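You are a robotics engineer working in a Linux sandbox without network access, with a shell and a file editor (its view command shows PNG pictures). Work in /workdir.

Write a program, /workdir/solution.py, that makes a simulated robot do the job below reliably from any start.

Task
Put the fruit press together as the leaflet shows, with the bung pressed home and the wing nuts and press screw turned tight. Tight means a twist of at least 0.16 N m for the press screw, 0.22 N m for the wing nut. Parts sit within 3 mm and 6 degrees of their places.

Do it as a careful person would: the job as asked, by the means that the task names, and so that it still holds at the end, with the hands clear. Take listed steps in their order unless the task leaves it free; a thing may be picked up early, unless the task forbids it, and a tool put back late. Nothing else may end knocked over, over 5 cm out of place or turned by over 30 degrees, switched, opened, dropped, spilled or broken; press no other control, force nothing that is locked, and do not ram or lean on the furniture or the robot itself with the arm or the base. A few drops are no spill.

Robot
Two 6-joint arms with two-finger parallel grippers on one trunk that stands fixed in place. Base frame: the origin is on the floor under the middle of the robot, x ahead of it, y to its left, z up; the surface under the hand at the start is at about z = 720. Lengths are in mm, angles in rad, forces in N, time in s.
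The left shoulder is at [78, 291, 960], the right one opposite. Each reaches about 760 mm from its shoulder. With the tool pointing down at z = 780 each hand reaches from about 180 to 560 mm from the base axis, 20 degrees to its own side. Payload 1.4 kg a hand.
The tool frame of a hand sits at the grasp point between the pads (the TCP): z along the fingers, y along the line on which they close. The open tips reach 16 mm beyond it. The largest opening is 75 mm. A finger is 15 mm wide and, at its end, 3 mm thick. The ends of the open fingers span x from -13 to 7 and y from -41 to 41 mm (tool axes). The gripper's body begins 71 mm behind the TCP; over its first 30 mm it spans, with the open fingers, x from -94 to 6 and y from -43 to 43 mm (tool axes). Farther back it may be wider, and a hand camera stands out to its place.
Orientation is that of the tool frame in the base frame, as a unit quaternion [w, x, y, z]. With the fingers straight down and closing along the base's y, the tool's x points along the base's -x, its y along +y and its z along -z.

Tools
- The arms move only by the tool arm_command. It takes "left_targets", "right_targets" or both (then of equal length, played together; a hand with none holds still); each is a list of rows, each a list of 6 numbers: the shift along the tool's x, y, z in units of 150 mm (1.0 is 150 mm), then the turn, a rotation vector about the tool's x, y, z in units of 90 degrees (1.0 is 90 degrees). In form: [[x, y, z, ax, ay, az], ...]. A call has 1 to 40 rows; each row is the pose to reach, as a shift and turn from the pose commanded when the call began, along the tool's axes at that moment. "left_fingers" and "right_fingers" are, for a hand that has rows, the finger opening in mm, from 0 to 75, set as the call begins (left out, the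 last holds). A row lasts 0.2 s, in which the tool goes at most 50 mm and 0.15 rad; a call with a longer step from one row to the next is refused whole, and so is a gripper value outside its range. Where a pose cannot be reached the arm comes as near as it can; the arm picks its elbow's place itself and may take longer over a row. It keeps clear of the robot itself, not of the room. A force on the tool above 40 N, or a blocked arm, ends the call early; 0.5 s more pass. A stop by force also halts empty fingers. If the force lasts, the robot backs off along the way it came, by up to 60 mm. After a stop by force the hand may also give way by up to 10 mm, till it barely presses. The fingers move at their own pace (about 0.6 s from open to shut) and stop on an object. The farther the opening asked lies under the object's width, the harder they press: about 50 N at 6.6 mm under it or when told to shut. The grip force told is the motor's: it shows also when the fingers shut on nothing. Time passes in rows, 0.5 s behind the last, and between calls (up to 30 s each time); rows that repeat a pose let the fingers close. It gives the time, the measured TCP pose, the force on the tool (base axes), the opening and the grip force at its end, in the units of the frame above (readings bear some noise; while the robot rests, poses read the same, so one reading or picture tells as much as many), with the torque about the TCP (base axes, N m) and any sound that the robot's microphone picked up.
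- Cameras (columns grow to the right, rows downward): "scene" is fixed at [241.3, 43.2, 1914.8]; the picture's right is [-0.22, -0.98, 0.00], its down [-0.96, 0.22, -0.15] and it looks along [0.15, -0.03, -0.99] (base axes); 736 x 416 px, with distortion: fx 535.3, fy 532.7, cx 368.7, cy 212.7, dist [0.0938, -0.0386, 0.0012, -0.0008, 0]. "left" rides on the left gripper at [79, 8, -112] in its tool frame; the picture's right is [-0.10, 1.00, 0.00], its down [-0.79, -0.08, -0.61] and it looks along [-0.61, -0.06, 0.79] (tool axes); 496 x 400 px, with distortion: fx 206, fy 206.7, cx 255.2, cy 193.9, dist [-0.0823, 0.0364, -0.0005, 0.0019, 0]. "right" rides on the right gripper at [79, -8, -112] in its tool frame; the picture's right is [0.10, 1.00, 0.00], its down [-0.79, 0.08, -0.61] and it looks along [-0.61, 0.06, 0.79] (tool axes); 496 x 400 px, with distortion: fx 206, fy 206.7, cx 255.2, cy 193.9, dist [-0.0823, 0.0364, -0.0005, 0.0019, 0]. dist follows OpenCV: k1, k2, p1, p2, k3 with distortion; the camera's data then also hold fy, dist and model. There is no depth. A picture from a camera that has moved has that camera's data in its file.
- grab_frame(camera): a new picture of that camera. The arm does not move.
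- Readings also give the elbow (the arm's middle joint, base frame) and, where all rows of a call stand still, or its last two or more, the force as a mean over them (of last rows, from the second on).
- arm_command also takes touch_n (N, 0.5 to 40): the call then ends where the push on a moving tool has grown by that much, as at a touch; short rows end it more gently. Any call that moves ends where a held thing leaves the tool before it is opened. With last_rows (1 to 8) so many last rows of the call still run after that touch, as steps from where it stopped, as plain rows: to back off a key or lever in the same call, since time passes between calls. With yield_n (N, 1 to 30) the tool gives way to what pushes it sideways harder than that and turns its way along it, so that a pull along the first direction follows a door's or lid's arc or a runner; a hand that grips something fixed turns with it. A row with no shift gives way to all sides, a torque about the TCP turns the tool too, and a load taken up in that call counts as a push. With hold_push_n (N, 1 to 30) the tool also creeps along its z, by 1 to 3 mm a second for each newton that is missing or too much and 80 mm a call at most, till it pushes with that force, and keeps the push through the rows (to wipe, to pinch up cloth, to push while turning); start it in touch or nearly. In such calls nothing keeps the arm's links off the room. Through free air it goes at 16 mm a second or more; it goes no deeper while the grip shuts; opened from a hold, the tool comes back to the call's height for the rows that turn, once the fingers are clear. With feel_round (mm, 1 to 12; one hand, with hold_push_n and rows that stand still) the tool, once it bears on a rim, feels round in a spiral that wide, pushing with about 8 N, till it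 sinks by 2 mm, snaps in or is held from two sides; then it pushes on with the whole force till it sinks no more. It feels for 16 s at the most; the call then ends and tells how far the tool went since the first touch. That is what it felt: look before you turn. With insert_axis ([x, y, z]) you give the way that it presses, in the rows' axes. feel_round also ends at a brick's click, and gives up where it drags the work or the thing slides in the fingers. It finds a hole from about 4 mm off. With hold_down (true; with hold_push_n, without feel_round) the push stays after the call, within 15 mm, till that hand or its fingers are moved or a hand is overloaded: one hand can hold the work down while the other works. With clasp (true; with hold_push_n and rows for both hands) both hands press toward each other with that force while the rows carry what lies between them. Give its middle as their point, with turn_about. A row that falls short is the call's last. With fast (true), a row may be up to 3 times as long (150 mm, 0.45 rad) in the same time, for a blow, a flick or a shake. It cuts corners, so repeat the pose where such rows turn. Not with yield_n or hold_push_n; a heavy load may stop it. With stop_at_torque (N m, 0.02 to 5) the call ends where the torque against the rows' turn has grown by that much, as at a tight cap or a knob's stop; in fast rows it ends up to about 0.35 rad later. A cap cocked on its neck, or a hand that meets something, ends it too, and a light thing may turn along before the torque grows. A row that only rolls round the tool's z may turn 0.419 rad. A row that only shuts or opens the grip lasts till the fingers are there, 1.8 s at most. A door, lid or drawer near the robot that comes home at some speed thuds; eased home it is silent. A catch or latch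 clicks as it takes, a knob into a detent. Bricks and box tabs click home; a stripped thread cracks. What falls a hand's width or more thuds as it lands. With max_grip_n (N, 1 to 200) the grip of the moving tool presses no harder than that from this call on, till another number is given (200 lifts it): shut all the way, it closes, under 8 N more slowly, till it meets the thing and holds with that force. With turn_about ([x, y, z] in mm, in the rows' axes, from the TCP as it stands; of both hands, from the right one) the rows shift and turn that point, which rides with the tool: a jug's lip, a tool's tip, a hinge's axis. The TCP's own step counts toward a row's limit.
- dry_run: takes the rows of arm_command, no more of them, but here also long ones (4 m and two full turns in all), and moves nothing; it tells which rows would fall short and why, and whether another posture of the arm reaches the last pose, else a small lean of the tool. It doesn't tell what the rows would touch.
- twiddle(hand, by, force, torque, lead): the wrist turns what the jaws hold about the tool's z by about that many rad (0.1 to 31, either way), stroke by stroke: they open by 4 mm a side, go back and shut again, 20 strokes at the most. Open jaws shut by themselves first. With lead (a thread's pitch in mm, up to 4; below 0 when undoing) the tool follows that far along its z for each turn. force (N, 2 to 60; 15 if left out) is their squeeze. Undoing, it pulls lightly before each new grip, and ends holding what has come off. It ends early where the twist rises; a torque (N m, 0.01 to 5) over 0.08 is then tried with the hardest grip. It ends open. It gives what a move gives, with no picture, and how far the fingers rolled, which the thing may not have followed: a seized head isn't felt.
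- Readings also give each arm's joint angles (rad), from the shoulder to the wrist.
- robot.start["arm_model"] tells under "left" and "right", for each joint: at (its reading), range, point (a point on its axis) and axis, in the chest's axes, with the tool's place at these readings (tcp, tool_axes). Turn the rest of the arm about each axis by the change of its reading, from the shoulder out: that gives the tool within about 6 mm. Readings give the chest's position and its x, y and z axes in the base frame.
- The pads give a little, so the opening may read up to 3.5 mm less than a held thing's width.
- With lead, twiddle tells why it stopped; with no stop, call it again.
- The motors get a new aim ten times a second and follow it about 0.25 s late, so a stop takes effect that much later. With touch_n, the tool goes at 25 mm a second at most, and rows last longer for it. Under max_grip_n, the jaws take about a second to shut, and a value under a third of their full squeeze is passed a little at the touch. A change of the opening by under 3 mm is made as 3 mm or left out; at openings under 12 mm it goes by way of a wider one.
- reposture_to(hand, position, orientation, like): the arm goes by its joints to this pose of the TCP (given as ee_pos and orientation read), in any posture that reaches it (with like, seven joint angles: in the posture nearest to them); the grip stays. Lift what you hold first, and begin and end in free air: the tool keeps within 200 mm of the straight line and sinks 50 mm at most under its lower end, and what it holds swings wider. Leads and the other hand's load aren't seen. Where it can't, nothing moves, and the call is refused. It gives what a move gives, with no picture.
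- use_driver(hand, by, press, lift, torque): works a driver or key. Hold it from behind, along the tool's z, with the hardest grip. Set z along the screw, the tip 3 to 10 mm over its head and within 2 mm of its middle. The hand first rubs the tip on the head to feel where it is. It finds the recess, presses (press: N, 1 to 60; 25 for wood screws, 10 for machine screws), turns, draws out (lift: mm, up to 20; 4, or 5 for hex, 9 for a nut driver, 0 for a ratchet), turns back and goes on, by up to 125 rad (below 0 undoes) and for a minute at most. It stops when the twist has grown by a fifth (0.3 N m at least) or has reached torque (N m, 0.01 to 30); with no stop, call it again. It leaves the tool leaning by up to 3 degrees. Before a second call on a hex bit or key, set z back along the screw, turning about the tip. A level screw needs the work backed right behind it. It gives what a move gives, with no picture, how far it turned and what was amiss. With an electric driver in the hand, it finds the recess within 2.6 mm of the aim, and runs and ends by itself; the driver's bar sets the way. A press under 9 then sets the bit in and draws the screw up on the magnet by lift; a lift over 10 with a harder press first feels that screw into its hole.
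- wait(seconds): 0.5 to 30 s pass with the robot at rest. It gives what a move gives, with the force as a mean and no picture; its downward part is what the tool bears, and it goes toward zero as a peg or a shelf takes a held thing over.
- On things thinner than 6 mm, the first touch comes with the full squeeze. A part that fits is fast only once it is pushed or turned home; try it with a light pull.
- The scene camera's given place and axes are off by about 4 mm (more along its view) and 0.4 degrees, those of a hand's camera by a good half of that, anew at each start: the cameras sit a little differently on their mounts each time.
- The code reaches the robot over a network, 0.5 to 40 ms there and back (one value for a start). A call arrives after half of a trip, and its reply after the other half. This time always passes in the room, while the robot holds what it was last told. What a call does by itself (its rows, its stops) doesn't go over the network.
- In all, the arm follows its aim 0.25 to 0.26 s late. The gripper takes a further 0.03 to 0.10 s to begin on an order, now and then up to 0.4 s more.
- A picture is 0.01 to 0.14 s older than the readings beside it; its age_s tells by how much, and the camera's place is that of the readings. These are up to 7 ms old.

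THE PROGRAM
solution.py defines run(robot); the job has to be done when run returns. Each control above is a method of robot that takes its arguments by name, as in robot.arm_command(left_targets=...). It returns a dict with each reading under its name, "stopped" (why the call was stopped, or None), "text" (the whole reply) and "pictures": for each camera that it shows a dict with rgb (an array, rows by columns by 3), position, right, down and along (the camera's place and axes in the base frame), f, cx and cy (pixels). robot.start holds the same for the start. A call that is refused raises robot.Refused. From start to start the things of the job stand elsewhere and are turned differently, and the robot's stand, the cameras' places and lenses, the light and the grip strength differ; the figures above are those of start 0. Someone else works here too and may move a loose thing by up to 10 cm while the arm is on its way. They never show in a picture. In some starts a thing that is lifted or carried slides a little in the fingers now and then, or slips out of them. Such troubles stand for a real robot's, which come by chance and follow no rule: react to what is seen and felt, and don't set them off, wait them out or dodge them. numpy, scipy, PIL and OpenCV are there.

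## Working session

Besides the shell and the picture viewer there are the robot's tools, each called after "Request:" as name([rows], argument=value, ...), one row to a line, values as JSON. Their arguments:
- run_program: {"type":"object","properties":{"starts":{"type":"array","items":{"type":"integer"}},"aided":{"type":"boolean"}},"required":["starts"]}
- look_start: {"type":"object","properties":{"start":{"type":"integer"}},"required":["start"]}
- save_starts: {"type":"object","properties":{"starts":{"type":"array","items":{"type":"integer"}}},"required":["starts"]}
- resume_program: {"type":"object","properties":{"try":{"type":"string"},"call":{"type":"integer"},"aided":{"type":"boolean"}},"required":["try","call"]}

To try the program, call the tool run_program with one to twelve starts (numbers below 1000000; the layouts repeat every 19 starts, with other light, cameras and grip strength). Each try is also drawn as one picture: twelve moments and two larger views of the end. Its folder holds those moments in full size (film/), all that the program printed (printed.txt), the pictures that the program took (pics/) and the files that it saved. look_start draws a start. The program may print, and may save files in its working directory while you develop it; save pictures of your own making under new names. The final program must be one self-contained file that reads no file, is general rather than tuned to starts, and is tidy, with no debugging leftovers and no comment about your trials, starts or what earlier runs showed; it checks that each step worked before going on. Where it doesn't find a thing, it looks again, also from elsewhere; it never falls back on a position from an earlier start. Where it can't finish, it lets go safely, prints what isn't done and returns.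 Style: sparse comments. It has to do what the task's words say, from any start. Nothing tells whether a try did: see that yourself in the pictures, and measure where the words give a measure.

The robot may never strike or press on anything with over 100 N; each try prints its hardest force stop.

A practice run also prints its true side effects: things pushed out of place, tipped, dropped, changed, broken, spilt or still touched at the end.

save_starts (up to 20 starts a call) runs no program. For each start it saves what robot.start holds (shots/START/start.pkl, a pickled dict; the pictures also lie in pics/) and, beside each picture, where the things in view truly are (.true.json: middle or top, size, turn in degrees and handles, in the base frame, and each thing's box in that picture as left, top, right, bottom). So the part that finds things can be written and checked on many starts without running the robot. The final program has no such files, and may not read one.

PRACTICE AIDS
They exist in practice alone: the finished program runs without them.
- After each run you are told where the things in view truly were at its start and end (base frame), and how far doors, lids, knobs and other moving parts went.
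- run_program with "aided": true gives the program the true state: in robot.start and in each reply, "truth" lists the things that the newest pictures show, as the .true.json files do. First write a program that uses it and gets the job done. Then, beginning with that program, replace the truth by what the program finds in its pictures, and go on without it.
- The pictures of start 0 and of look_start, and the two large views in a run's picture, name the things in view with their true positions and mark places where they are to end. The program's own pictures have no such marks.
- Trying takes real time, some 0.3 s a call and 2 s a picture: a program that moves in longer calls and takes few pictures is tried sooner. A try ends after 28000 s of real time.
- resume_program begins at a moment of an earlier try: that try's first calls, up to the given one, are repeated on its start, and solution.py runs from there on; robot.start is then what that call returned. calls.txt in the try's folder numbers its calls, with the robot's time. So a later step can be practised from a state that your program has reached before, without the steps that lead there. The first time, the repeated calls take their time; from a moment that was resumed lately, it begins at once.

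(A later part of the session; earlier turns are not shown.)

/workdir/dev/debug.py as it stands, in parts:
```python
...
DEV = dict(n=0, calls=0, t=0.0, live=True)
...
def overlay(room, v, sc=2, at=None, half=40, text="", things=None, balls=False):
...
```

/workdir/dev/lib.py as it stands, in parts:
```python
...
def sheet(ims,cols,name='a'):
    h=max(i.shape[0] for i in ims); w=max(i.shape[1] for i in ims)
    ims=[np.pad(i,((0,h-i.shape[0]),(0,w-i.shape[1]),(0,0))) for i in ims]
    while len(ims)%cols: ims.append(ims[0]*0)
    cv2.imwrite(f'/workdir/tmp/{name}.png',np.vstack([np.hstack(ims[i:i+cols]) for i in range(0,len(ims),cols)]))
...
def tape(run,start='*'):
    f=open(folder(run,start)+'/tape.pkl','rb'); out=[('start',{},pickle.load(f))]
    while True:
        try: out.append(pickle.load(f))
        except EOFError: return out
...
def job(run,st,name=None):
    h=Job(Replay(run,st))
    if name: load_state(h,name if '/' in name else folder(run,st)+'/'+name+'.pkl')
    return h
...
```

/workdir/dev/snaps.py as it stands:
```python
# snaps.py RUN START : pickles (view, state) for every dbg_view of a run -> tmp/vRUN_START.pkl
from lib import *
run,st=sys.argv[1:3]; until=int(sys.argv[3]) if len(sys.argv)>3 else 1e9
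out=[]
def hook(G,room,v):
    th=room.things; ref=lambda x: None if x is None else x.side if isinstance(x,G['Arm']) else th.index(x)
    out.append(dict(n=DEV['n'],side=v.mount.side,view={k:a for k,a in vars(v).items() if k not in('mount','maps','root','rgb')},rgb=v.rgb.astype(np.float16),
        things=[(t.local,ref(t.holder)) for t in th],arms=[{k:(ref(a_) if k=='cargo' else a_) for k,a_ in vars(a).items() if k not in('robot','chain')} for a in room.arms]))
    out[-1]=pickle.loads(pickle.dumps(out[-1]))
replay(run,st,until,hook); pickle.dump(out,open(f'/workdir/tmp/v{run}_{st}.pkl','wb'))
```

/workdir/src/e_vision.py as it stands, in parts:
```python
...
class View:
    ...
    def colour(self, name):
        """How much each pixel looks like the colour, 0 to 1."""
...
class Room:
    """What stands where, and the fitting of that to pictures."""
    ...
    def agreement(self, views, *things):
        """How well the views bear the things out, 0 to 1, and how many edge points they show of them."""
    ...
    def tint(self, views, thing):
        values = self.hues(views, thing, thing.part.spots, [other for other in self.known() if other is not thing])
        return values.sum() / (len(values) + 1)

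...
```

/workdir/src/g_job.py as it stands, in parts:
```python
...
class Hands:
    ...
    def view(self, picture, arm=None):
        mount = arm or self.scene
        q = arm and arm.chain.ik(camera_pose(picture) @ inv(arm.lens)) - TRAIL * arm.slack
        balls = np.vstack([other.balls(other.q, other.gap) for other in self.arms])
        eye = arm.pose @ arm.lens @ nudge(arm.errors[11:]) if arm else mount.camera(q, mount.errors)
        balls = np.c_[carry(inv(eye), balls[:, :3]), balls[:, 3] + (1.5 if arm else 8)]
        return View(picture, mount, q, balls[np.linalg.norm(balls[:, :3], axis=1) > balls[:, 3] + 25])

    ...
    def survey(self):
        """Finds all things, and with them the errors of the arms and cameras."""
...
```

Request:
run_program(starts=[1,2,6,7,10,11])

```text
start 1: the program ran to its end; ended at 544 s after 290 calls; force stops 0; side effects: none; picture: runs/041_start1/film.png
truly, at the start (base frame, mm): strainer disc middle [347.0, 308.0, 730.0], turned 49.0 degrees; basket cage middle [499.0, 201.0, 756.0], turned -90.0 degrees; stave middle [496.0, -232.0, 773.0], turned 0.0 degrees; stave middle [496.0, -274.0, 773.0], turned 0.0 degrees; stave middle [496.0, -316.0, 773.0], turned 0.0 degrees; stave middle [496.0, -358.0, 773.0], turned 0.0 degrees; stave middle [540.0, -232.0, 773.0], turned 0.0 degrees; stave middle [540.0, -274.0, 773.0], turned 0.0 degrees; stave middle [540.0, -316.0, 773.0], turned 0.0 degrees; stave middle [540.0, -358.0, 773.0], turned 0.0 degrees; stave middle [584.0, -232.0, 773.0], turned 0.0 degrees; stave middle [584.0, -274.0, 773.0], turned 0.0 degrees; stave middle [584.0, -316.0, 773.0], turned 0.0 degrees; stave middle [584.0, -358.0, 773.0], turned 0.0 degrees; press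 ram middle [335.0, 114.0, 764.0], turned -90.0 degrees; cross beam middle [409.0, -171.0, 733.0], turned -65.0 degrees
truly, at the end (base frame, mm): strainer disc middle [496.0, -40.0, 756.0], turned 46.0 degrees; basket cage middle [495.0, -40.0, 782.0], turned -90.0 degrees; stave middle [496.0, -232.0, 773.0], turned 0.0 degrees; stave middle [496.0, -274.0, 773.0], turned 0.0 degrees; stave middle [496.0, -316.0, 773.0], turned 0.0 degrees; stave middle [496.0, -358.0, 773.0], turned 0.0 degrees; stave middle [540.0, -232.0, 773.0], turned 0.0 degrees; stave middle [540.0, -274.0, 773.0], turned 0.0 degrees; stave middle [540.0, -316.0, 773.0], turned 0.0 degrees; stave middle [540.0, -358.0, 773.0], turned 0.0 degrees; stave middle [584.0, -232.0, 773.0], turned 0.0 degrees; stave middle [584.0, -274.0, 773.0], turned 0.0 degrees; stave middle [584.0, -316.0, 773.0], turned 0.0 degrees; stave middle [584.0, -358.0, 773.0], turned 0.0 degrees; press ram middle [496.0, -41.0, 810.0], turned -92.0 degrees; cross beam middle [496.0, -40.0, 887.0], turned 90.0 degrees
the wing nut was not found

start 2: the program ran to its end; ended at 163 s after 83 calls; force stops 0; side effects: none; picture: runs/041_start2/film.png
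truly, at the start (base frame, mm): strainer disc middle [354.0, 331.0, 730.0], turned -166.0 degrees; basket cage middle [514.0, 386.0, 756.0], turned -174.0 degrees; stave middle [496.0, -132.0, 773.0], turned 0.0 degrees; stave middle [496.0, -174.0, 773.0], turned 0.0 degrees; stave middle [496.0, -216.0, 773.0], turned 0.0 degrees; stave middle [496.0, -258.0, 773.0], turned 0.0 degrees; stave middle [540.0, -132.0, 773.0], turned 0.0 degrees; stave middle [540.0, -174.0, 773.0], turned 0.0 degrees; stave middle [540.0, -216.0, 773.0], turned 0.0 degrees; stave middle [540.0, -258.0, 773.0], turned 0.0 degrees; stave middle [584.0, -132.0, 773.0], turned 0.0 degrees; stave middle [584.0, -174.0, 773.0], turned 0.0 degrees; stave middle [584.0, -216.0, 773.0], turned 0.0 degrees; stave middle [584.0, -258.0, 773.0], turned 0.0 degrees; press ram middle [403.0, 135.0, 764.0], turned 87.0 degrees; cross beam middle [283.0, 48.0, 733.0], turned -88.0 degrees
truly, at the end (base frame, mm): strainer disc middle [354.0, 331.0, 730.0], turned -166.0 degrees; basket cage middle [514.0, 386.0, 756.0], turned -174.0 degrees; stave middle [496.0, -132.0, 773.0], turned 0.0 degrees; stave middle [496.0, -174.0, 773.0], turned 0.0 degrees; stave middle [496.0, -216.0, 773.0], turned 0.0 degrees; stave middle [496.0, -258.0, 773.0], turned 0.0 degrees; stave middle [540.0, -132.0, 773.0], turned 0.0 degrees; stave middle [540.0, -174.0, 773.0], turned 0.0 degrees; stave middle [540.0, -216.0, 773.0], turned 0.0 degrees; stave middle [540.0, -258.0, 773.0], turned 0.0 degrees; stave middle [584.0, -132.0, 773.0], turned 0.0 degrees; stave middle [584.0, -174.0, 773.0], turned 0.0 degrees; stave middle [584.0, -216.0, 773.0], turned 0.0 degrees; stave middle [584.0, -258.0, 773.0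], turned 0.0 degrees; press ram middle [403.0, 135.0, 764.0], turned 87.0 degrees; cross beam middle [283.0, 48.0, 733.0], turned -88.0 degrees
the arm was stopped

start 6: the program crashed; ended at 373 s after 215 calls; force stops 0; side effects: none; picture: runs/041_start6/film.png
truly, at the start (base frame, mm): strainer disc middle [378.0, 423.0, 730.0], turned 137.0 degrees; basket cage middle [536.0, 230.0, 756.0], turned 7.0 degrees; stave middle [496.0, -182.0, 773.0], turned 0.0 degrees; stave middle [496.0, -224.0, 773.0], turned 0.0 degrees; stave middle [496.0, -266.0, 773.0], turned 0.0 degrees; stave middle [496.0, -308.0, 773.0], turned 0.0 degrees; stave middle [540.0, -182.0, 773.0], turned 0.0 degrees; stave middle [540.0, -224.0, 773.0], turned 0.0 degrees; stave middle [540.0, -266.0, 773.0], turned 0.0 degrees; stave middle [540.0, -308.0, 773.0], turned 0.0 degrees; stave middle [584.0, -182.0, 773.0], turned 0.0 degrees; stave middle [584.0, -224.0, 773.0], turned 0.0 degrees; stave middle [584.0, -266.0, 773.0], turned 0.0 degrees; stave middle [584.0, -308.0, 773.0], turned 0.0 degrees; press ram middle [372.0, 222.0, 764.0], turned -110.0 degrees; cross beam middle [322.0, -2.0, 733.0], turned -76.0 degrees
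truly, at the end (base frame, mm): strainer disc middle [495.0, 11.0, 756.0], turned 148.0 degrees; basket cage middle [495.0, 10.0, 782.0], turned -90.0 degrees; stave middle [496.0, -182.0, 773.0], turned 0.0 degrees; stave middle [496.0, -224.0, 773.0], turned 0.0 degrees; stave middle [496.0, -266.0, 773.0], turned 0.0 degrees; stave middle [496.0, -308.0, 773.0], turned 0.0 degrees; stave middle [540.0, -182.0, 773.0], turned 0.0 degrees; stave middle [540.0, -224.0, 773.0], turned 0.0 degrees; stave middle [540.0, -266.0, 773.0], turned 0.0 degrees; stave middle [540.0, -308.0, 773.0], turned 0.0 degrees; stave middle [584.0, -182.0, 773.0], turned 0.0 degrees; stave middle [584.0, -224.0, 773.0], turned 0.0 degrees; stave middle [584.0, -266.0, 773.0], turned 0.0 degrees; stave middle [584.0, -308.0, 773.0], turned 0.0 degrees; press ram middle [496.0, 9.0, 810.0], turned -117.0 degrees; cross beam middle [495.0, 9.0, 887.0], turned -90.0 degrees
Traceback (most recent call last):
  File "solution.py", line 2268, in run
    h.attempt(*step); dbg('SAVE',name); save_state(h,name+'.pkl')
    ~~~~~~~~~^^^^^^^
  File "solution.py", line 1914, in attempt
    return step(*details)
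  File "solution.py", line 2185, in fit_nut
    self.wind(nut, TABLE + BEAM_TOP)
    ~~~~~~~~~^^^^^^^^^^^^^^^^^^^^^^^
  File "solution.py", line 2063, in wind
    history += twists * (left > 0.8)
               ~~~~~~~^~~~~~~~~~~~~~
TypeError: can't multiply sequence by non-int of type 'numpy.bool'

start 7: the program crashed; ended at 39 s after 25 calls; force stops 0; side effects: none; picture: runs/041_start7/film.png
truly, at the start (base frame, mm): strainer disc middle [360.0, 425.0, 730.0], turned 169.0 degrees; basket cage middle [525.0, 307.0, 756.0], turned 66.0 degrees; stave middle [496.0, -132.0, 773.0], turned 0.0 degrees; stave middle [496.0, -174.0, 773.0], turned 0.0 degrees; stave middle [496.0, -216.0, 773.0], turned 0.0 degrees; stave middle [496.0, -258.0, 773.0], turned 0.0 degrees; stave middle [540.0, -132.0, 773.0], turned 0.0 degrees; stave middle [540.0, -174.0, 773.0], turned 0.0 degrees; stave middle [540.0, -216.0, 773.0], turned 0.0 degrees; stave middle [540.0, -258.0, 773.0], turned 0.0 degrees; stave middle [584.0, -132.0, 773.0], turned 0.0 degrees; stave middle [584.0, -174.0, 773.0], turned 0.0 degrees; stave middle [584.0, -216.0, 773.0], turned 0.0 degrees; stave middle [584.0, -258.0, 773.0], turned 0.0 degrees; press ram middle [329.0, 251.0, 764.0], turned -89.0 degrees; cross beam middle [373.0, 54.0, 733.0], turned -68.0 degrees
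truly, at the end (base frame, mm): strainer disc middle [360.0, 425.0, 730.0], turned 169.0 degrees; basket cage middle [525.0, 307.0, 756.0], turned 66.0 degrees; stave middle [496.0, -132.0, 773.0], turned 0.0 degrees; stave middle [496.0, -174.0, 773.0], turned 0.0 degrees; stave middle [496.0, -216.0, 773.0], turned 0.0 degrees; stave middle [496.0, -258.0, 773.0], turned 0.0 degrees; stave middle [540.0, -132.0, 773.0], turned 0.0 degrees; stave middle [540.0, -174.0, 773.0], turned 0.0 degrees; stave middle [540.0, -216.0, 773.0], turned 0.0 degrees; stave middle [540.0, -258.0, 773.0], turned 0.0 degrees; stave middle [584.0, -132.0, 773.0], turned 0.0 degrees; stave middle [584.0, -174.0, 773.0], turned 0.0 degrees; stave middle [584.0, -216.0, 773.0], turned 0.0 degrees; stave middle [584.0, -258.0, 773.0], turned 0.0 degrees; press ram middle [329.0, 251.0, 764.0], turned -89.0 degrees; cross beam middle [373.0, 54.0, 733.0], turned -68.0 degrees
Traceback (most recent call last):
  File "solution.py", line 2265, in run
    h=Job(Tap(robot)); h.survey(); save_state(h,'survey.pkl')
                       ~~~~~~~~^^
  File "solution.py", line 1552, in survey
    raise Failed("the press was not found")
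<run_path>.Failed: the press was not found

start 10: the program crashed; ended at 347 s after 192 calls; force stops 0; side effects: none; picture: runs/041_start10/film.png
truly, at the start (base frame, mm): strainer disc middle [389.0, 358.0, 730.0], turned 7.0 degrees; basket cage middle [565.0, 361.0, 756.0], turned 100.0 degrees; stave middle [496.0, -132.0, 773.0], turned 0.0 degrees; stave middle [496.0, -174.0, 773.0], turned 0.0 degrees; stave middle [496.0, -216.0, 773.0], turned 0.0 degrees; stave middle [496.0, -258.0, 773.0], turned 0.0 degrees; stave middle [540.0, -132.0, 773.0], turned 0.0 degrees; stave middle [540.0, -174.0, 773.0], turned 0.0 degrees; stave middle [540.0, -216.0, 773.0], turned 0.0 degrees; stave middle [540.0, -258.0, 773.0], turned 0.0 degrees; stave middle [584.0, -132.0, 773.0], turned 0.0 degrees; stave middle [584.0, -174.0, 773.0], turned 0.0 degrees; stave middle [584.0, -216.0, 773.0], turned 0.0 degrees; stave middle [584.0, -258.0, 773.0], turned 0.0 degrees; press ram middle [420.0, 169.0, 764.0], turned -62.0 degrees; cross beam middle [302.0, 154.0, 733.0], turned 81.0 degrees
truly, at the end (base frame, mm): strainer disc middle [496.0, 60.0, 756.0], turned 1.0 degrees; basket cage middle [495.0, 60.0, 782.0], turned 90.0 degrees; stave middle [496.0, -132.0, 773.0], turned 0.0 degrees; stave middle [496.0, -174.0, 773.0], turned 0.0 degrees; stave middle [496.0, -216.0, 773.0], turned 0.0 degrees; stave middle [496.0, -258.0, 773.0], turned 0.0 degrees; stave middle [540.0, -132.0, 773.0], turned 0.0 degrees; stave middle [540.0, -174.0, 773.0], turned 0.0 degrees; stave middle [540.0, -216.0, 773.0], turned 0.0 degrees; stave middle [540.0, -258.0, 773.0], turned 0.0 degrees; stave middle [584.0, -132.0, 773.0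], turned 0.0 degrees; stave middle [584.0, -174.0, 773.0], turned 0.0 degrees; stave middle [584.0, -216.0, 773.0], turned 0.0 degrees; stave middle [584.0, -258.0, 773.0], turned 0.0 degrees; press ram middle [494.0, 59.0, 810.0], turned -63.0 degrees; cross beam middle [494.0, 60.0, 887.0], turned 90.0 degrees
Traceback (most recent call last):
  File "solution.py", line 2268, in run
    h.attempt(*step); dbg('SAVE',name); save_state(h,name+'.pkl')
    ~~~~~~~~~^^^^^^^
  File "solution.py", line 1914, in attempt
    return step(*details)
  File "solution.py", line 2185, in fit_nut
    self.wind(nut, TABLE + BEAM_TOP)
    ~~~~~~~~~^^^^^^^^^^^^^^^^^^^^^^^
  File "solution.py", line 2063, in wind
    history += twists * (left > 0.8)
               ~~~~~~~^~~~~~~~~~~~~~
TypeError: can't multiply sequence by non-int of type 'numpy.bool'

start 11: the program crashed; ended at 482 s after 273 calls; force stops 1, the hardest at 40 N; side effects: none; picture: runs/041_start11/film.png
truly, at the start (base frame, mm): strainer disc middle [433.0, 457.0, 730.0], turned 40.0 degrees; basket cage middle [546.0, 291.0, 756.0], turned 176.0 degrees; stave middle [496.0, -82.0, 773.0], turned 0.0 degrees; stave middle [496.0, -124.0, 773.0], turned 0.0 degrees; stave middle [496.0, -166.0, 773.0], turned 0.0 degrees; stave middle [496.0, -208.0, 773.0], turned 0.0 degrees; stave middle [540.0, -82.0, 773.0], turned 0.0 degrees; stave middle [540.0, -124.0, 773.0], turned 0.0 degrees; stave middle [540.0, -166.0, 773.0], turned 0.0 degrees; stave middle [540.0, -208.0, 773.0], turned 0.0 degrees; stave middle [584.0, -82.0, 773.0], turned 0.0 degrees; stave middle [584.0, -124.0, 773.0], turned 0.0 degrees; stave middle [584.0, -166.0, 773.0], turned 0.0 degrees; stave middle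 [584.0, -208.0, 773.0], turned 0.0 degrees; press ram middle [376.0, 287.0, 764.0], turned -79.0 degrees; cross beam middle [310.0, 69.0, 733.0], turned -82.0 degrees
truly, at the end (base frame, mm): strainer disc middle [495.0, 111.0, 756.0], turned 44.0 degrees; basket cage middle [495.0, 110.0, 782.0], turned 90.0 degrees; stave middle [496.0, -82.0, 773.0], turned 0.0 degrees; stave middle [496.0, -124.0, 773.0], turned 0.0 degrees; stave middle [496.0, -166.0, 773.0], turned 0.0 degrees; stave middle [496.0, -208.0, 773.0], turned 0.0 degrees; stave middle [540.0, -82.0, 773.0], turned 0.0 degrees; stave middle [540.0, -124.0, 773.0], turned 0.0 degrees; stave middle [540.0, -166.0, 773.0], turned 0.0 degrees; stave middle [540.0, -208.0, 773.0], turned 0.0 degrees; stave middle [584.0, -82.0, 773.0], turned 0.0 degrees; stave middle [584.0, -124.0, 773.0], turned 0.0 degrees; stave middle [584.0, -166.0, 773.0], turned 0.0 degrees; stave middle [584.0, -208.0, 773.0], turned 0.0 degrees; press ram middle [495.0, 110.0, 810.0], turned -83.0 degrees; cross beam middle [494.0, 111.0, 887.0], turned -90.0 degrees
Traceback (most recent call last):
  File "solution.py", line 2268, in run
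    h.attempt(*step); dbg('SAVE',name); save_state(h,name+'.pkl')
    ~~~~~~~~~^^^^^^^
  File "solution.py", line 1914, in attempt
    return step(*details)
  File "solution.py", line 2185, in fit_nut
    self.wind(nut, TABLE + BEAM_TOP)
    ~~~~~~~~~^^^^^^^^^^^^^^^^^^^^^^^
  File "solution.py", line 2063, in wind
    history += twists * (left > 0.8)
               ~~~~~~~^~~~~~~~~~~~~~
TypeError: can't multiply sequence by non-int of type 'numpy.bool'
```

```bash
cd /workdir; cut -c1-170 runs/041_start7/log.txt | head -40; echo; grep -v 'weigh\|camera' runs/041_start2/log.txt | cut -c1-200| sed -n '/SURVEY/,$p' | head -50
```

```text
25/11 39   try base[698.7 380.8 720.0 yaw 44.8 slant 0.0] 0.22
25/11 39   try base[753.6 520.5 720.0 yaw 120.8 slant 0.0] 0.15
25/11 39   try base[697.1 480.1 720.0 yaw 167.2 slant 0.0] 0.15
25/11 39   try base[692.4 446.3 720.0 yaw -170.7 slant 0.0] 0.14
25/11 39   try base[658.6 567.8 720.0 yaw 16.5 slant 0.0] 0.25
25/11 39   try rack[532.5 -189.4 720.0 yaw -0.0 slant 0.0] 0.77
25/11 39   alike [ 76.79   5.64 -87.69 -68.75 -22.91   9.89]
25/11 39   try basket cage[522.6 320.7 720.0 yaw 67.0 slant 0.0] 0.34
25/11 39   alike [ -98.91  -50.08  -53.07  -35.89  -54.41 -118.79]
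25/11 39   try basket cage[510.5 288.5 720.0 yaw 85.3 slant 0.0] 0.24
25/11 39   alike [ -72.51 -161.23 -155.12  -88.45 -103.74 -121.51]
25/11 39   try basket cage[590.8 251.9 720.0 yaw -8.1 slant 0.0] 0.17
25/11 39   alike [-107.88  -86.23 -106.76 -117.49 -124.94  -95.04]
25/11 39   try basket cage[256.5 103.8 720.0 yaw 104.4 slant 0.0] 0.09
25/11 39   alike [-160.91 -102.2   -89.97 -113.54  -89.52 -167.04]
25/11 39   try basket cage[404.5 227.1 720.0 yaw 110.6 slant 0.0] 0.12
25/11 39   try cross beam[569.6 300.2 720.0 yaw 146.5 slant 0.0] 0.24
25/11 39   try cross beam[495.1 363.5 720.0 yaw 62.4 slant 0.0] 0.31
25/11 39   try cross beam[229.1 147.3 720.0 yaw 90.1 slant 0.0] 0.15
25/11 39   try cross beam[657.6 322.7 720.0 yaw 94.8 slant 0.0] 0.18
25/11 39   try cross beam[483.4 241.5 720.0 yaw 124.5 slant 0.0] 0.26
25/11 39   try press ram[322.1 254.3 720.0 yaw 0.7 slant 0.0] 0.77
25/11 39   try strainer disc[353.4 429.7 719.9 yaw 0.2 slant 0.0] 0.79
25/11 39   try block[382.6 -265.4 720.0 yaw -0.9 slant 0.0] 0.74
25/11 39   align left 0.71 [[ 0.73  0.79  0.84  0.32] [77.   97.   95.    3.  ]]
25/11 39   align left 0.61 [[ 0.8   0.    0.    0.67] [82.    0.    0.   46.  ]]
25/11 39   align left 0.63 [[ 0.84  0.    0.    0.78] [78.    0.    0.   19.  ]]
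25/11 39   align left 0.74 [[ 0.74  0.85  0.84  0.  ] [55.   98.   94.    0.  ]]
25/11 39   align left 0.55 [[ 0.71  0.    0.    0.65] [66.    0.    0.   54.  ]]
25/11 39   align right 0.66 [[ 0.88  0.    0.    0.77] [66.    0.    0.   46.  ]]
25/11 39   align right 0.68 [[ 0.91  0.72  0.8   0.59] [85.   22.   12.   22.  ]]
25/11 39   align right 0.59 [[ 0.93  0.68  0.    0.  ] [46.   25.    0.    0.  ]]
25/11 39   align right 0.74 [[  0.93   0.85   0.82   0.  ] [ 43.   100.    48.     0.  ]]
25/11 39   align right 0.65 [[ 0.87  0.    0.    0.76] [68.    0.    0.   46.  ]]
25/11 39   try base[491.5 62.8 719.6 yaw 0.4 slant 0.0] 0.41
25/11 39   try base[776.1 532.8 720.2 yaw 169.6 slant 0.0] 0.12
25/11 39   try base[715.6 395.6 720.1 yaw 40.7 slant 0.0] 0.14
25/11 39   try base[691.7 337.7 720.0 yaw 12.8 slant 0.0] 0.16
25/11 39   try base[724.1 217.7 720.0 yaw 147.4 slant 0.0] 0.19
25/11 39   alike [423.03  97.39 114.42 154.08  71.22 101.18]

25/11 40 SURVEY base[487.4 59.7 720.0 yaw 0.1 slant 0.0] rack[532.8 -196.0 720.1 yaw -0.0 slant 0.0] basket cage[506.4 386.1 719.8 yaw 5.7 slant 0.0] cross beam[275.1 47.4 720.5 yaw 92.0 slant 0.0] pr
  left [ 2.    4.74 -0.76  0.15 -0.68  0.4   0.13  0.08  2.43 -2.12  2.33  0.43 -1.13 -0.41 -0.08 -0.09 -0.09]
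  right [ 5.83  2.58 -2.33 -0.19 -0.88 -0.11  0.23  0.12  2.78 -1.06 -6.28 -3.56 -0.19  0.86  0.06  0.15  0.14]
25/11 40 plan bung 7.16 carries 2 right tilts (hd 114 tilt -10) (hd -0 tilt -10) width 18 to [345.8 -150.0 729.0 yaw 180.0 slant 90.0]
27/12 70   alike [18.6   5.02]
27/12 70   spot bung[303.1 -312.8 728.9 yaw -68.1 slant 90.0] 0.60 55 0.59
29/13 72   alike [24.59  0.49]
29/13 72   spot bung[302.9 -312.6 728.8 yaw -67.6 slant 90.0] 0.71 55 0.06
32/13 76   at grasp [-0.53 -0.65 -0.04]
33/13 77   gap 16.20 18
36/14 84   in hand [-0.17  0.21  0.31 -0.06 -2.01  0.07] 0.64 0.57 18
37/14 88   settled [1.64 0.58 1.11]
38/14 89   lower -2 [1.87 0.6  0.12] [-2.7 -1.7  3.2]
42/14 95 plan bung 4.55 carries 1 left tilts (hd 180 tilt -30) (hd 0 tilt 60) width 18 to [411.0 59.6 738.8 yaw 0.1 slant 0.0]
45/15 107   alike [17.74  2.92]
45/15 107   spot bung[342.7 -145.9 729.0 yaw -179.2 slant 90.0] 0.61 50 0.69
47/16 109   alike [21.51 -1.01]
47/16 109   spot bung[342.2 -146.5 729.0 yaw -178.5 slant 90.0] 0.72 47 0.56
49/16 112 STOPPED None ["row 4 (row 4: the arm would meet the robot's body; short by 7.0 mm and 0.0 rad)"]
50/16 113 FAILED the arm was stopped
51/16 115 plan bung 4.42 carries 1 left tilts (hd -178 tilt -30) (hd 0 tilt 60) width 18 to [411.0 59.6 738.8 yaw 0.1 slant 0.0]
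53/17 118   alike [20.35  3.3 ]
53/17 118   spot bung[342.2 -145.9 729.0 yaw -179.6 slant 90.0] 0.66 51 0.69
54/17 120 STOPPED None ["row 6 (row 6: the arm would meet the robot's body; short by 4.0 mm and 0.0 rad)"]
55/17 121 FAILED the arm was stopped
56/17 123 plan bung 4.56 carries 1 left tilts (hd -180 tilt -30) (hd 0 tilt 60) width 18 to [411.0 59.6 738.8 yaw 0.1 slant 0.0]
58/18 126   alike [19.09  2.66]
58/18 126   spot bung[342.4 -145.8 729.0 yaw -178.7 slant 90.0] 0.64 51 0.71
59/18 128 STOPPED None ["row 6 (row 6: the arm would meet the robot's body; short by 4.0 mm and 0.0 rad)"]
60/18 129 FAILED the arm was stopped
61/18 131 plan bung 4.49 carries 1 left tilts (hd -179 tilt -30) (hd 0 tilt 60) width 18 to [411.0 59.6 738.8 yaw 0.1 slant 0.0]
63/19 134   alike [21.74  3.64]
63/19 134   spot bung[342.3 -145.6 728.9 yaw -178.8 slant 90.0] 0.69 51 0.70
64/19 136 STOPPED None ["row 6 (row 6: the arm would meet the robot's body; short by 5.0 mm and 0.0 rad)"]
65/19 137 FAILED the arm was stopped
66/19 139 plan bung 4.51 carries 1 left tilts (hd -179 tilt -30) (hd 0 tilt 60) width 18 to [411.0 59.6 738.8 yaw 0.1 slant 0.0]
68/20 142   alike [22.38  1.9 ]
68/20 142   spot bung[342.2 -145.5 728.9 yaw -178.4 slant 90.0] 0.70 51 0.72
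69/20 144 STOPPED None ["row 6 (row 6: the arm would meet the robot's body; short by 4.0 mm and 0.0 rad)"]
70/20 145 FAILED the arm was stopped
71/20 147 plan bung 4.48 carries 1 left tilts (hd -178 tilt -30) (hd 0 tilt 60) width 18 to [411.0 59.6 738.8 yaw 0.1 slant 0.0]
73/21 150   alike [18.81  1.25]
73/21 150   spot bung[342.2 -145.3 728.9 yaw -177.9 slant 90.0] 0.63 51 0.66
74/21 152 STOPPED None ["row 6 (row 6: the arm would meet the robot's body; short by 7.0 mm and 0.0 rad)"]
75/21 152 FAILED the arm was stopped
76/21 155 plan bung 4.44 carries 1 left tilts (hd -178 tilt -30) (hd 0 tilt 60) width 18 to [411.0 59.6 738.8 yaw 0.1 slant 0.0]
78/22 157   alike [20.6   0.94]
78/22 157   spot bung[342.4 -145.7 728.9 yaw -179.1 slant 90.0] 0.66 51 0.71
80/23 160   alike [24.89 -0.77]
80/23 160   spot bung[342.1 -145.6 728.9 yaw -177.9 slant 90.0] 0.79 47 0.53
```

```bash
cd /workdir; for s in 1 6 10 11; do echo "== $s"; grep 'plan\|FAILED\|SAVE\|STOPPED\|SOUND\|press [0-9]\|down\|felt\|pushed\|play\|home' runs/041_start$s/log.txt | cut -c1-150; done
```

```text
== 1
25/11 38 plan bung 6.34 carries 2 right tilts (hd 17 tilt 25) (hd 30 tilt 25) width 18 to [343.7 -2.1 729.0 yaw -150.0 slant 90.0]
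44/14 93 plan bung 3.49 carries 1 left tilts (hd -150 tilt -25) (hd 0 tilt 65) width 18 to [421.3 -39.9 739.0 yaw 0.0 slant 0.0]
58/18 122   down [-0.6  -0.53  0.6 ]
59/18 130   felt [-1.36  0.71  0.69]
60/18 134   pushed [-1.21 -0.04  2.26]
62/18 137   play [ 0.13  0.59 -0.09]
64/18 142   home [ 0.12 -0.52  3.9 ]
65/18 143   press 5.00 [ 0.42 -0.41 -2.9 ] [-2.56  2.32  7.48]
66/18 145   press 8.00 [ 0.49 -0.83 -2.38] [-2.55  2.05 10.4 ]
67/18 146   press 11.00 [ 0.74 -0.77 -1.4 ] [-1.84  0.39 12.56]
68/18 147   press 14.00 [ 1.25 -1.73  0.09] [-2.17  1.4  15.08]
69/18 148 SOUND [('heard', 'snap')]
69/18 148   press 17.00 [ 1.63 -2.55  3.82] [-2.45  1.75 16.75]
75/19 156 SAVE bung
75/19 156 plan strainer disc 2.82 carries 1 left tilts (hd -62 tilt 30) (hd -60 tilt 30) width 34 to [497.7 -39.9 746.2 yaw 0.0 slant 0.0]
83/21 169 STOPPED stopped in row 6 (left hand): the held thing left the tool; the commanded pose is now the measured one []
84/21 170 FAILED the arm was stopped
88/23 175 plan strainer disc 2.82 carries 1 left tilts (hd -60 tilt 30) (hd -60 tilt 30) width 34 to [497.7 -39.9 746.2 yaw 0.0 slant 0.0]
109/29 205 SAVE strainer
109/29 205 plan basket cage 2.00 carries 1 left tilts (hd -75 tilt 25) (hd -75 tilt 25) width 18.10 to [497.7 -39.9 746.2 yaw 90.0 slant 0.0]
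131/34 238 SAVE cage
131/34 238 plan press ram 2.00 carries 1 left tilts (hd -58 tilt 35) (hd -60 tilt 35) width 29.60 to [497.7 -39.9 766.2 yaw 0.0 slant 0.0]
156/39 274 SAVE ram
156/39 274 plan cross beam 2.53 carries 1 right tilts (hd -65 tilt 35) (hd 90 tilt 35) width 32 to [497.7 -39.9 874.2 yaw -90.0 slant 0.0]
185/44 322 SAVE beam
185/44 322 plan wing nut 2.51 carries 1 right tilts (hd 61 tilt -0) (hd 0 tilt 90) width 40 to [497.6 60.1 897.2 yaw 90.0 slant 0.0]
206/49 352   down [-0.73  0.03 -2.54]
207/49 359   felt [-1.04  1.29 -2.68]
208/49 364   pushed [-0.89  1.04 -0.82]
215/50 372   down [-2.05 -0.15 -2.68]
216/50 380   felt [-1.73  0.95 -4.14]
217/50 384   pushed [-2.44 -1.88 -2.18]
224/51 392   down [-0.61 -1.06 -2.46]
225/51 400   felt [-2.52  5.94  7.3 ]
226/51 404   pushed [-2.13  7.49 15.44]
228/51 409   home [-2.08  7.52 15.5 ]
232/52 413 FAILED the wing nut is not in its place
242/58 439 FAILED the wing nut was not found
252/64 458 FAILED the wing nut was not found
260/69 474 FAILED the wing nut was not found
274/76 512 FAILED the wing nut was not found
282/81 528 FAILED the wing nut was not found
290/86 544 FAILED the wing nut was not found
== 6
25/11 39 plan bung 6.66 carries 2 right tilts (hd -62 tilt -0) (hd 90 tilt -0) width 18 to [350.0 -245.8 729.0 yaw 90.0 slant 90.0]
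27/12 64 FAILED the block is not where it was
30/15 64 plan bung 6.66 carries 2 right tilts (hd -62 tilt -0) (hd 90 tilt -0) width 18 to [350.0 -245.8 729.0 yaw 90.0 slant 90.0]
32/16 68 FAILED the block is not where it was
35/19 68 plan bung 6.66 carries 2 right tilts (hd -62 tilt -0) (hd 90 tilt -0) width 18 to [350.0 -245.8 729.0 yaw 90.0 slant 90.0]
37/20 72 FAILED the block is not where it was
40/23 72 plan bung 6.66 carries 2 right tilts (hd -63 tilt -0) (hd 90 tilt -0) width 18 to [350.0 -245.8 729.0 yaw 90.0 slant 90.0]
57/26 103 plan bung 4.16 carries 1 right tilts (hd 90 tilt -25) (hd 0 tilt 65) width 18 to [416.5 10.4 739.1 yaw 0.1 slant 0.0]
74/30 130   down [-0.39  0.34  0.95]
75/30 137   felt [-1.28 -1.07  0.6 ]
76/30 142   pushed [-0.5  -0.65  2.98]
78/30 144   play [-0.35  0.87 -0.28]
80/30 149   home [ 0.09 -0.13  3.84]
81/30 150   press 5.00 [ 0.37 -0.12 -2.48] [-2.58 -0.79  7.25]
82/30 152   press 8.00 [ 0.9  -0.1  -1.79] [-3.07 -1.52 10.69]
83/30 153   press 11.00 [ 1.52  0.14 -0.56] [-2.33 -0.82 12.4 ]
84/30 154   press 14.00 [2.42 0.69 1.23] [-2.4  -1.44 14.4 ]
85/30 155 SOUND [('heard', 'snap')]
85/30 155   press 17.00 [3.01 0.82 3.79] [-1.34  0.22 15.58]
91/31 163 SAVE bung
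91/31 163 plan strainer disc 2.82 carries 1 left tilts (hd -63 tilt 20) (hd -60 tilt 20) width 34 to [492.9 10.5 746.3 yaw 0.1 slant 0.0]
114/36 202 SAVE strainer
114/36 202 plan basket cage 2.00 carries 1 left tilts (hd 22 tilt 20) (hd -75 tilt 20) width 18.10 to [492.9 10.5 746.3 yaw -89.9 slant 0.0]
136/41 237 SAVE cage
136/41 237 plan press ram 2.00 carries 1 left tilts (hd -68 tilt 25) (hd -75 tilt 25) width 29.60 to [492.9 10.5 766.3 yaw 0.1 slant 0.0]
160/46 271 SAVE ram
160/46 271 plan cross beam 2.50 carries 1 left tilts (hd -76 tilt 35) (hd -90 tilt 35) width 32 to [492.9 10.5 874.3 yaw 90.1 slant 0.0]
183/51 301 SAVE beam
183/51 301 plan wing nut 3.43 carries 1 right tilts (hd -86 tilt 10) (hd 0 tilt 100) width 40 to [492.8 110.5 897.3 yaw 90.1 slant 0.0]
198/55 330   down [-0.68  0.2  -2.93]
199/55 338   felt [ 0.09 -0.32 -2.78]
200/55 342   pushed [ 1.   -0.4   8.07]
202/55 348   home [ 0.93 -0.68  8.55]
== 10
25/11 38 plan bung 3.55 carries 1 right tilts (hd 137 tilt -30) (hd -0 tilt 60) width 18 to [418.1 59.1 739.3 yaw -0.3 slant 0.0]
29/13 65 FAILED the bung is not where it was
34/16 73 plan bung 4.10 carries 1 right tilts (hd 159 tilt -30) (hd -0 tilt 60) width 18 to [418.1 59.1 739.3 yaw -0.3 slant 0.0]
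48/20 98   down [-0.1  -0.98  0.84]
49/20 106   felt [-2.36 -2.36  0.13]
50/20 110   pushed [-1.14 -0.47  3.26]
52/20 113   play [ 0.33  0.81 -0.11]
54/20 118   home [-0.73 -0.14  3.51]
55/20 120   press 5.00 [-0.24 -0.27 -2.46] [-2.5  -2.15  6.99]
56/20 121   press 8.00 [ 0.28 -0.7  -1.45] [-2.38 -1.64  9.88]
57/20 122   press 11.00 [ 1.15 -1.22 -0.37] [-1.72 -0.36 11.71]
58/20 123   press 14.00 [2.02 0.3  1.25] [-0.09  0.57 14.57]
59/20 124   press 17.00 [2.69 0.68 3.09] [-0.08 -0.11 15.54]
60/20 125   press 20.00 [4.18 2.31 5.11] [-0.28  2.19 18.41]
61/20 126   press 23.00 [4.95 2.27 6.36] [-0.33  0.47 20.11]
62/20 128 SOUND [('heard', 'snap')]
62/20 128   press 26.00 [5.61 2.27 8.12] [ 0.01  1.01 21.22]
68/21 136 SAVE bung
68/21 136 plan strainer disc 2.82 carries 1 left tilts (hd -54 tilt 20) (hd -60 tilt 20) width 34 to [494.5 58.7 746.5 yaw -0.3 slant 0.0]
91/27 173 SAVE strainer
91/27 173 plan basket cage 2.00 carries 1 left tilts (hd 55 tilt 35) (hd 45 tilt 35) width 18.10 to [494.5 58.7 746.5 yaw 89.7 slant 0.0]
111/32 206 SAVE cage
111/32 206 plan press ram 2.00 carries 1 left tilts (hd -45 tilt 45) (hd -45 tilt 45) width 29.60 to [494.5 58.7 766.5 yaw -0.3 slant 0.0]
135/37 244 SAVE ram
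135/37 244 plan cross beam 2.50 carries 1 left tilts (hd -99 tilt 45) (hd -90 tilt 45) width 32 to [494.5 58.7 874.5 yaw 89.7 slant 0.0]
155/42 272 SAVE beam
155/42 272 plan wing nut 2.55 carries 1 right tilts (hd 8 tilt -0) (hd -0 tilt 90) width 40 to [495.1 158.7 897.5 yaw 89.7 slant 0.0]
174/47 303   down [-0.32  0.05 -1.73]
175/47 311   felt [1.1  0.85 5.95]
176/47 316   pushed [1.21 0.67 8.67]
178/47 321   home [0.91 0.12 8.79]
== 11
25/11 39 plan bung 6.31 carries 2 right tilts (hd 110 tilt 20) (hd 90 tilt 20) width 18 to [390.0 -314.2 729.0 yaw -90.0 slant 90.0]
41/14 87 plan bung 3.49 carries 1 right tilts (hd -90 tilt -25) (hd -0 tilt 65) width 18 to [423.9 107.0 739.0 yaw -0.2 slant 0.0]
59/19 118   down [-0.99  0.5   0.72]
60/19 126   felt [-2.63 -0.19  0.41]
61/19 130   pushed [-1.95  0.08  2.73]
63/19 132   play [ 0.1   0.52 -0.18]
65/19 138   home [-1.8  -0.3   2.77]
66/19 139   press 5.00 [-0.83 -0.66 -3.07] [-1.15 -3.26  6.24]
67/19 140   press 8.00 [-0.04 -0.32 -2.12] [-1.12 -1.01  9.75]
68/19 142   press 11.00 [ 0.94  0.84 -0.29] [-0.65 -2.13 12.06]
69/19 143   press 14.00 [1.24 0.79 0.79] [-1.63 -1.54 14.23]
70/19 144   press 17.00 [1.53 1.12 2.08] [-2.23 -1.46 16.56]
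71/19 145 SOUND [('heard', 'snap')]
71/19 145   press 20.00 [2.12 1.51 5.02] [-0.3   0.04 16.5 ]
77/20 153 SAVE bung
77/20 153 plan strainer disc 2.75 carries 1 left tilts (hd -36 tilt 10) (hd -30 tilt 10) width 34 to [500.3 106.7 746.2 yaw -0.2 slant 0.0]
101/25 193 SAVE strainer
101/25 193 plan basket cage 2.00 carries 1 left tilts (hd 11 tilt 35) (hd -75 tilt 35) width 18.10 to [500.3 106.7 746.2 yaw 89.8 slant 0.0]
127/29 255 FAILED the basket cage doesn't go in
128/29 258 plan basket cage 2.00 carries 1 left tilts (hd -75 tilt 35) (hd -75 tilt 35) width 18.80 to [500.3 106.7 746.2 yaw 89.8 slant 0.0]
143/32 276 SAVE cage
143/32 276 plan press ram 2.00 carries 1 left tilts (hd -70 tilt 25) (hd -75 tilt 25) width 29.60 to [500.3 106.7 766.2 yaw -0.2 slant 0.0]
167/37 311 SAVE ram
167/37 311 plan cross beam 2.50 carries 1 left tilts (hd -83 tilt 45) (hd -90 tilt 45) width 32 to [500.3 106.7 874.2 yaw 89.8 slant 0.0]
189/42 341 SAVE beam
189/42 341 plan wing nut 6.19 carries 2 left tilts (hd 4 tilt 45) (hd -30 tilt 45) width 40 to [320.9 35.2 728.4 yaw 60.0 slant 90.0]
207/45 372 plan wing nut 2.52 carries 1 right tilts (hd -30 tilt -0) (hd -0 tilt 90) width 40 to [500.6 206.7 897.2 yaw 89.8 slant 0.0]
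219/47 392 FAILED the wing nut was missed
220/47 395 plan wing nut 2.52 carries 1 right tilts (hd -34 tilt -0) (hd -0 tilt 90) width 40 to [500.6 206.7 897.2 yaw 89.8 slant 0.0]
227/49 403 STOPPED stopped in row 2 (right hand): the force on the tool passed its limit at 40 N (the readings are from after the stop); the commanded
228/49 404 FAILED the arm was stopped
229/49 407 plan wing nut 2.52 carries 1 right tilts (hd -42 tilt -0) (hd -0 tilt 90) width 40 to [500.6 206.7 897.2 yaw 89.8 slant 0.0]
231/50 408 FAILED the wing nut is not where it was
235/53 412 plan wing nut 2.21 carries 1 left tilts (hd -30 tilt 30) (hd -75 tilt 30) width 40 to [500.6 206.7 897.2 yaw 14.8 slant 0.0]
255/57 444   down [-0.27  0.08  3.87]
256/57 452   felt [-0.02  0.36  5.91]
257/57 457   pushed [-0.11  0.1   5.81]
259/57 459   play [0.42 0.41 0.26]
261/57 464   home [-0.09  0.1   6.26]
```

```bash
cd /workdir; sed -i 's/history += twists \* (left > 0.8)/history += twists if left > 0.8 else []/' src/i_turn.py; sed -n '40,200p' runs/041_start7/log.txt | cut -c1-120 | grep -v alike | head -30; grep 'try base' runs/023_start7/log.txt | head; cd dev; python3 - <<'EOF'
from lib import *
ims=[]
for run in (23,41):
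    T=tape(run,7); h=job(run,7)
    pics=[r['pictures']['scene'] for n,k,r in T if n=='grab_frame' and 'scene' in r['pictures']]
    v=h.view(pics[0]); 
    ims+= [v.rgb[:,:,::-1].astype(np.uint8), np.dstack([np.uint8(v.colour('steel')*255)]*3)]
sheet(ims,2)
EOF
```

```text
25/11 39   try basket cage[521.1 312.1 719.9 yaw 66.3 slant 0.0] 0.58
25/11 39   try basket cage[514.9 293.9 720.9 yaw 86.4 slant 0.0] 0.27
25/11 39   try basket cage[615.2 252.8 719.9 yaw 173.6 slant 0.0] 0.15
25/11 39   try basket cage[451.5 14.8 720.0 yaw 173.4 slant 0.0] 0.06
25/11 39   try basket cage[331.5 -34.5 720.1 yaw -155.6 slant 0.0] 0.08
25/11 39   try cross beam[368.9 58.4 719.8 yaw 112.4 slant 0.0] 0.92
25/11 39   try base[491.5 62.8 719.6 yaw 0.4 slant 0.0] 0.41
25/11 39   try base[776.1 532.8 720.2 yaw 169.6 slant 0.0] 0.12
25/11 39   try base[694.3 337.7 720.1 yaw 11.9 slant 0.0] 0.16
25/11 39   try base[713.3 397.7 720.0 yaw 34.4 slant 0.0] 0.15
25/11 39   try base[793.0 399.6 720.0 yaw -167.1 slant 0.0] 0.11
25/11 39   try base[698.7 380.7 720.0 yaw 44.8 slant 0.0] 0.22
25/11 39   try base[753.6 520.5 720.0 yaw 120.8 slant 0.0] 0.15
25/11 39   try base[697.0 480.0 720.0 yaw 167.2 slant 0.0] 0.15
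25/11 39   try base[692.3 446.2 720.0 yaw -170.7 slant 0.0] 0.14
25/11 39   try base[658.5 567.7 720.0 yaw 16.5 slant 0.0] 0.26
25/11 39   try base[491.1 65.9 720.1 yaw 0.3 slant 0.0] 0.48
25/11 39   try base[772.3 553.8 720.0 yaw 102.2 slant 0.0] 0.11
25/11 39   try base[694.9 341.0 720.0 yaw 5.3 slant 0.0] 0.18
25/11 39   try base[716.0 398.9 719.9 yaw 39.5 slant 0.0] 0.15
25/11 39   try base[724.4 217.4 719.9 yaw 147.5 slant 0.0] 0.19
```

View /workdir/tmp/a.png

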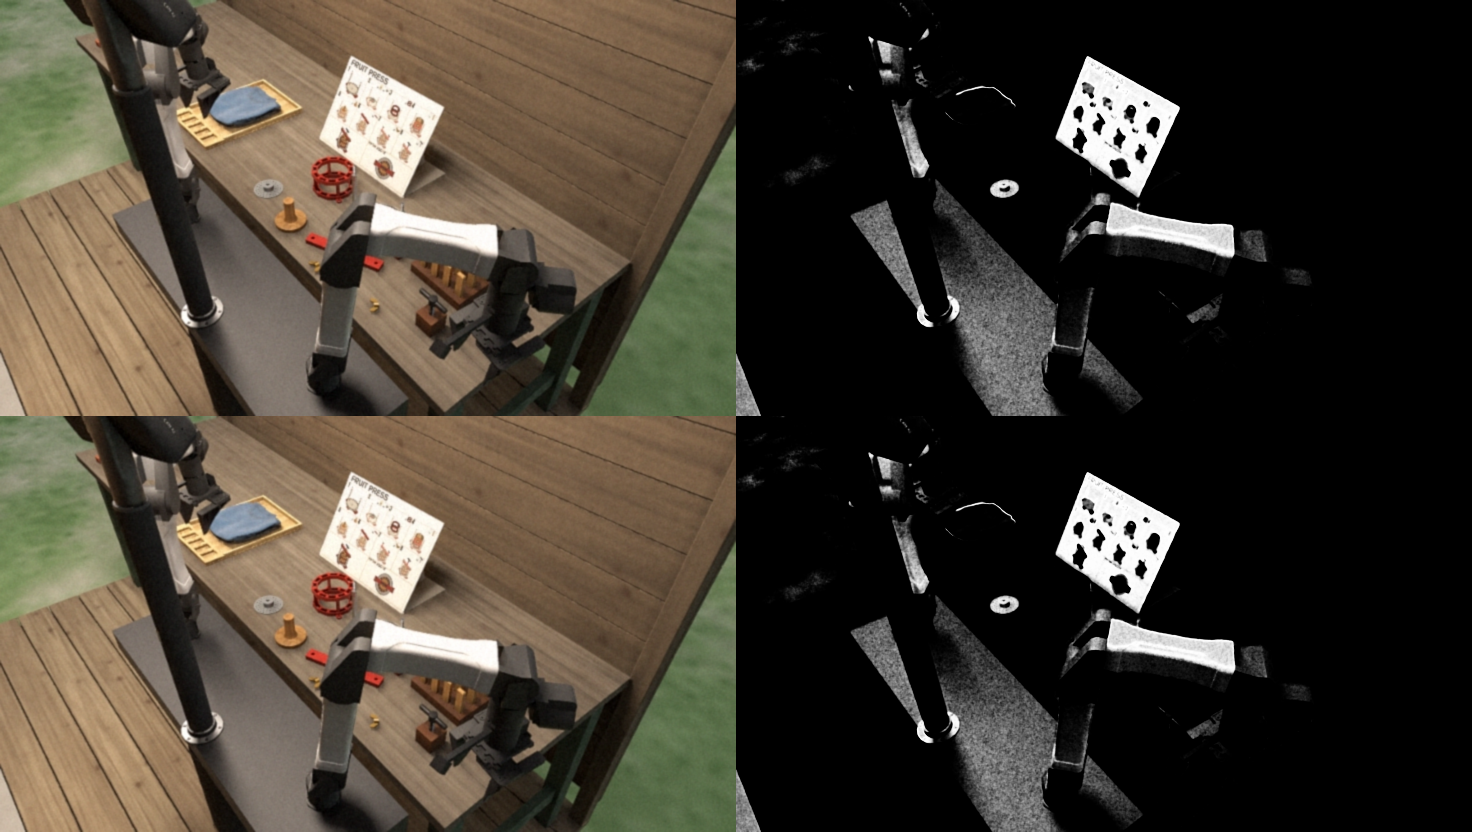

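```bash
cd /workdir/dev; cat > p9.py <<'EOF'
from lib import *
h=job(41,7); DEV['log']=io.StringIO()
ims=[]
orig=Room.refine
def refine(self,views,thing,reaches=(3,2,1.5)):
    m=orig(self,views,thing,reaches)
    if thing.part.name=='base' and m>0.35 and not ims:
        for v in views: ims.append(overlay(self,v,1,text='%.2f %d t%.2f'%(*self.agreement([v],thing),self.tint([v],thing))))
    return m
Room.refine=refine
try: h.survey()
except Failed as e: print(e)
sheet(ims,3)
EOF
python3 p9.py
```

```text
the press was not found
```

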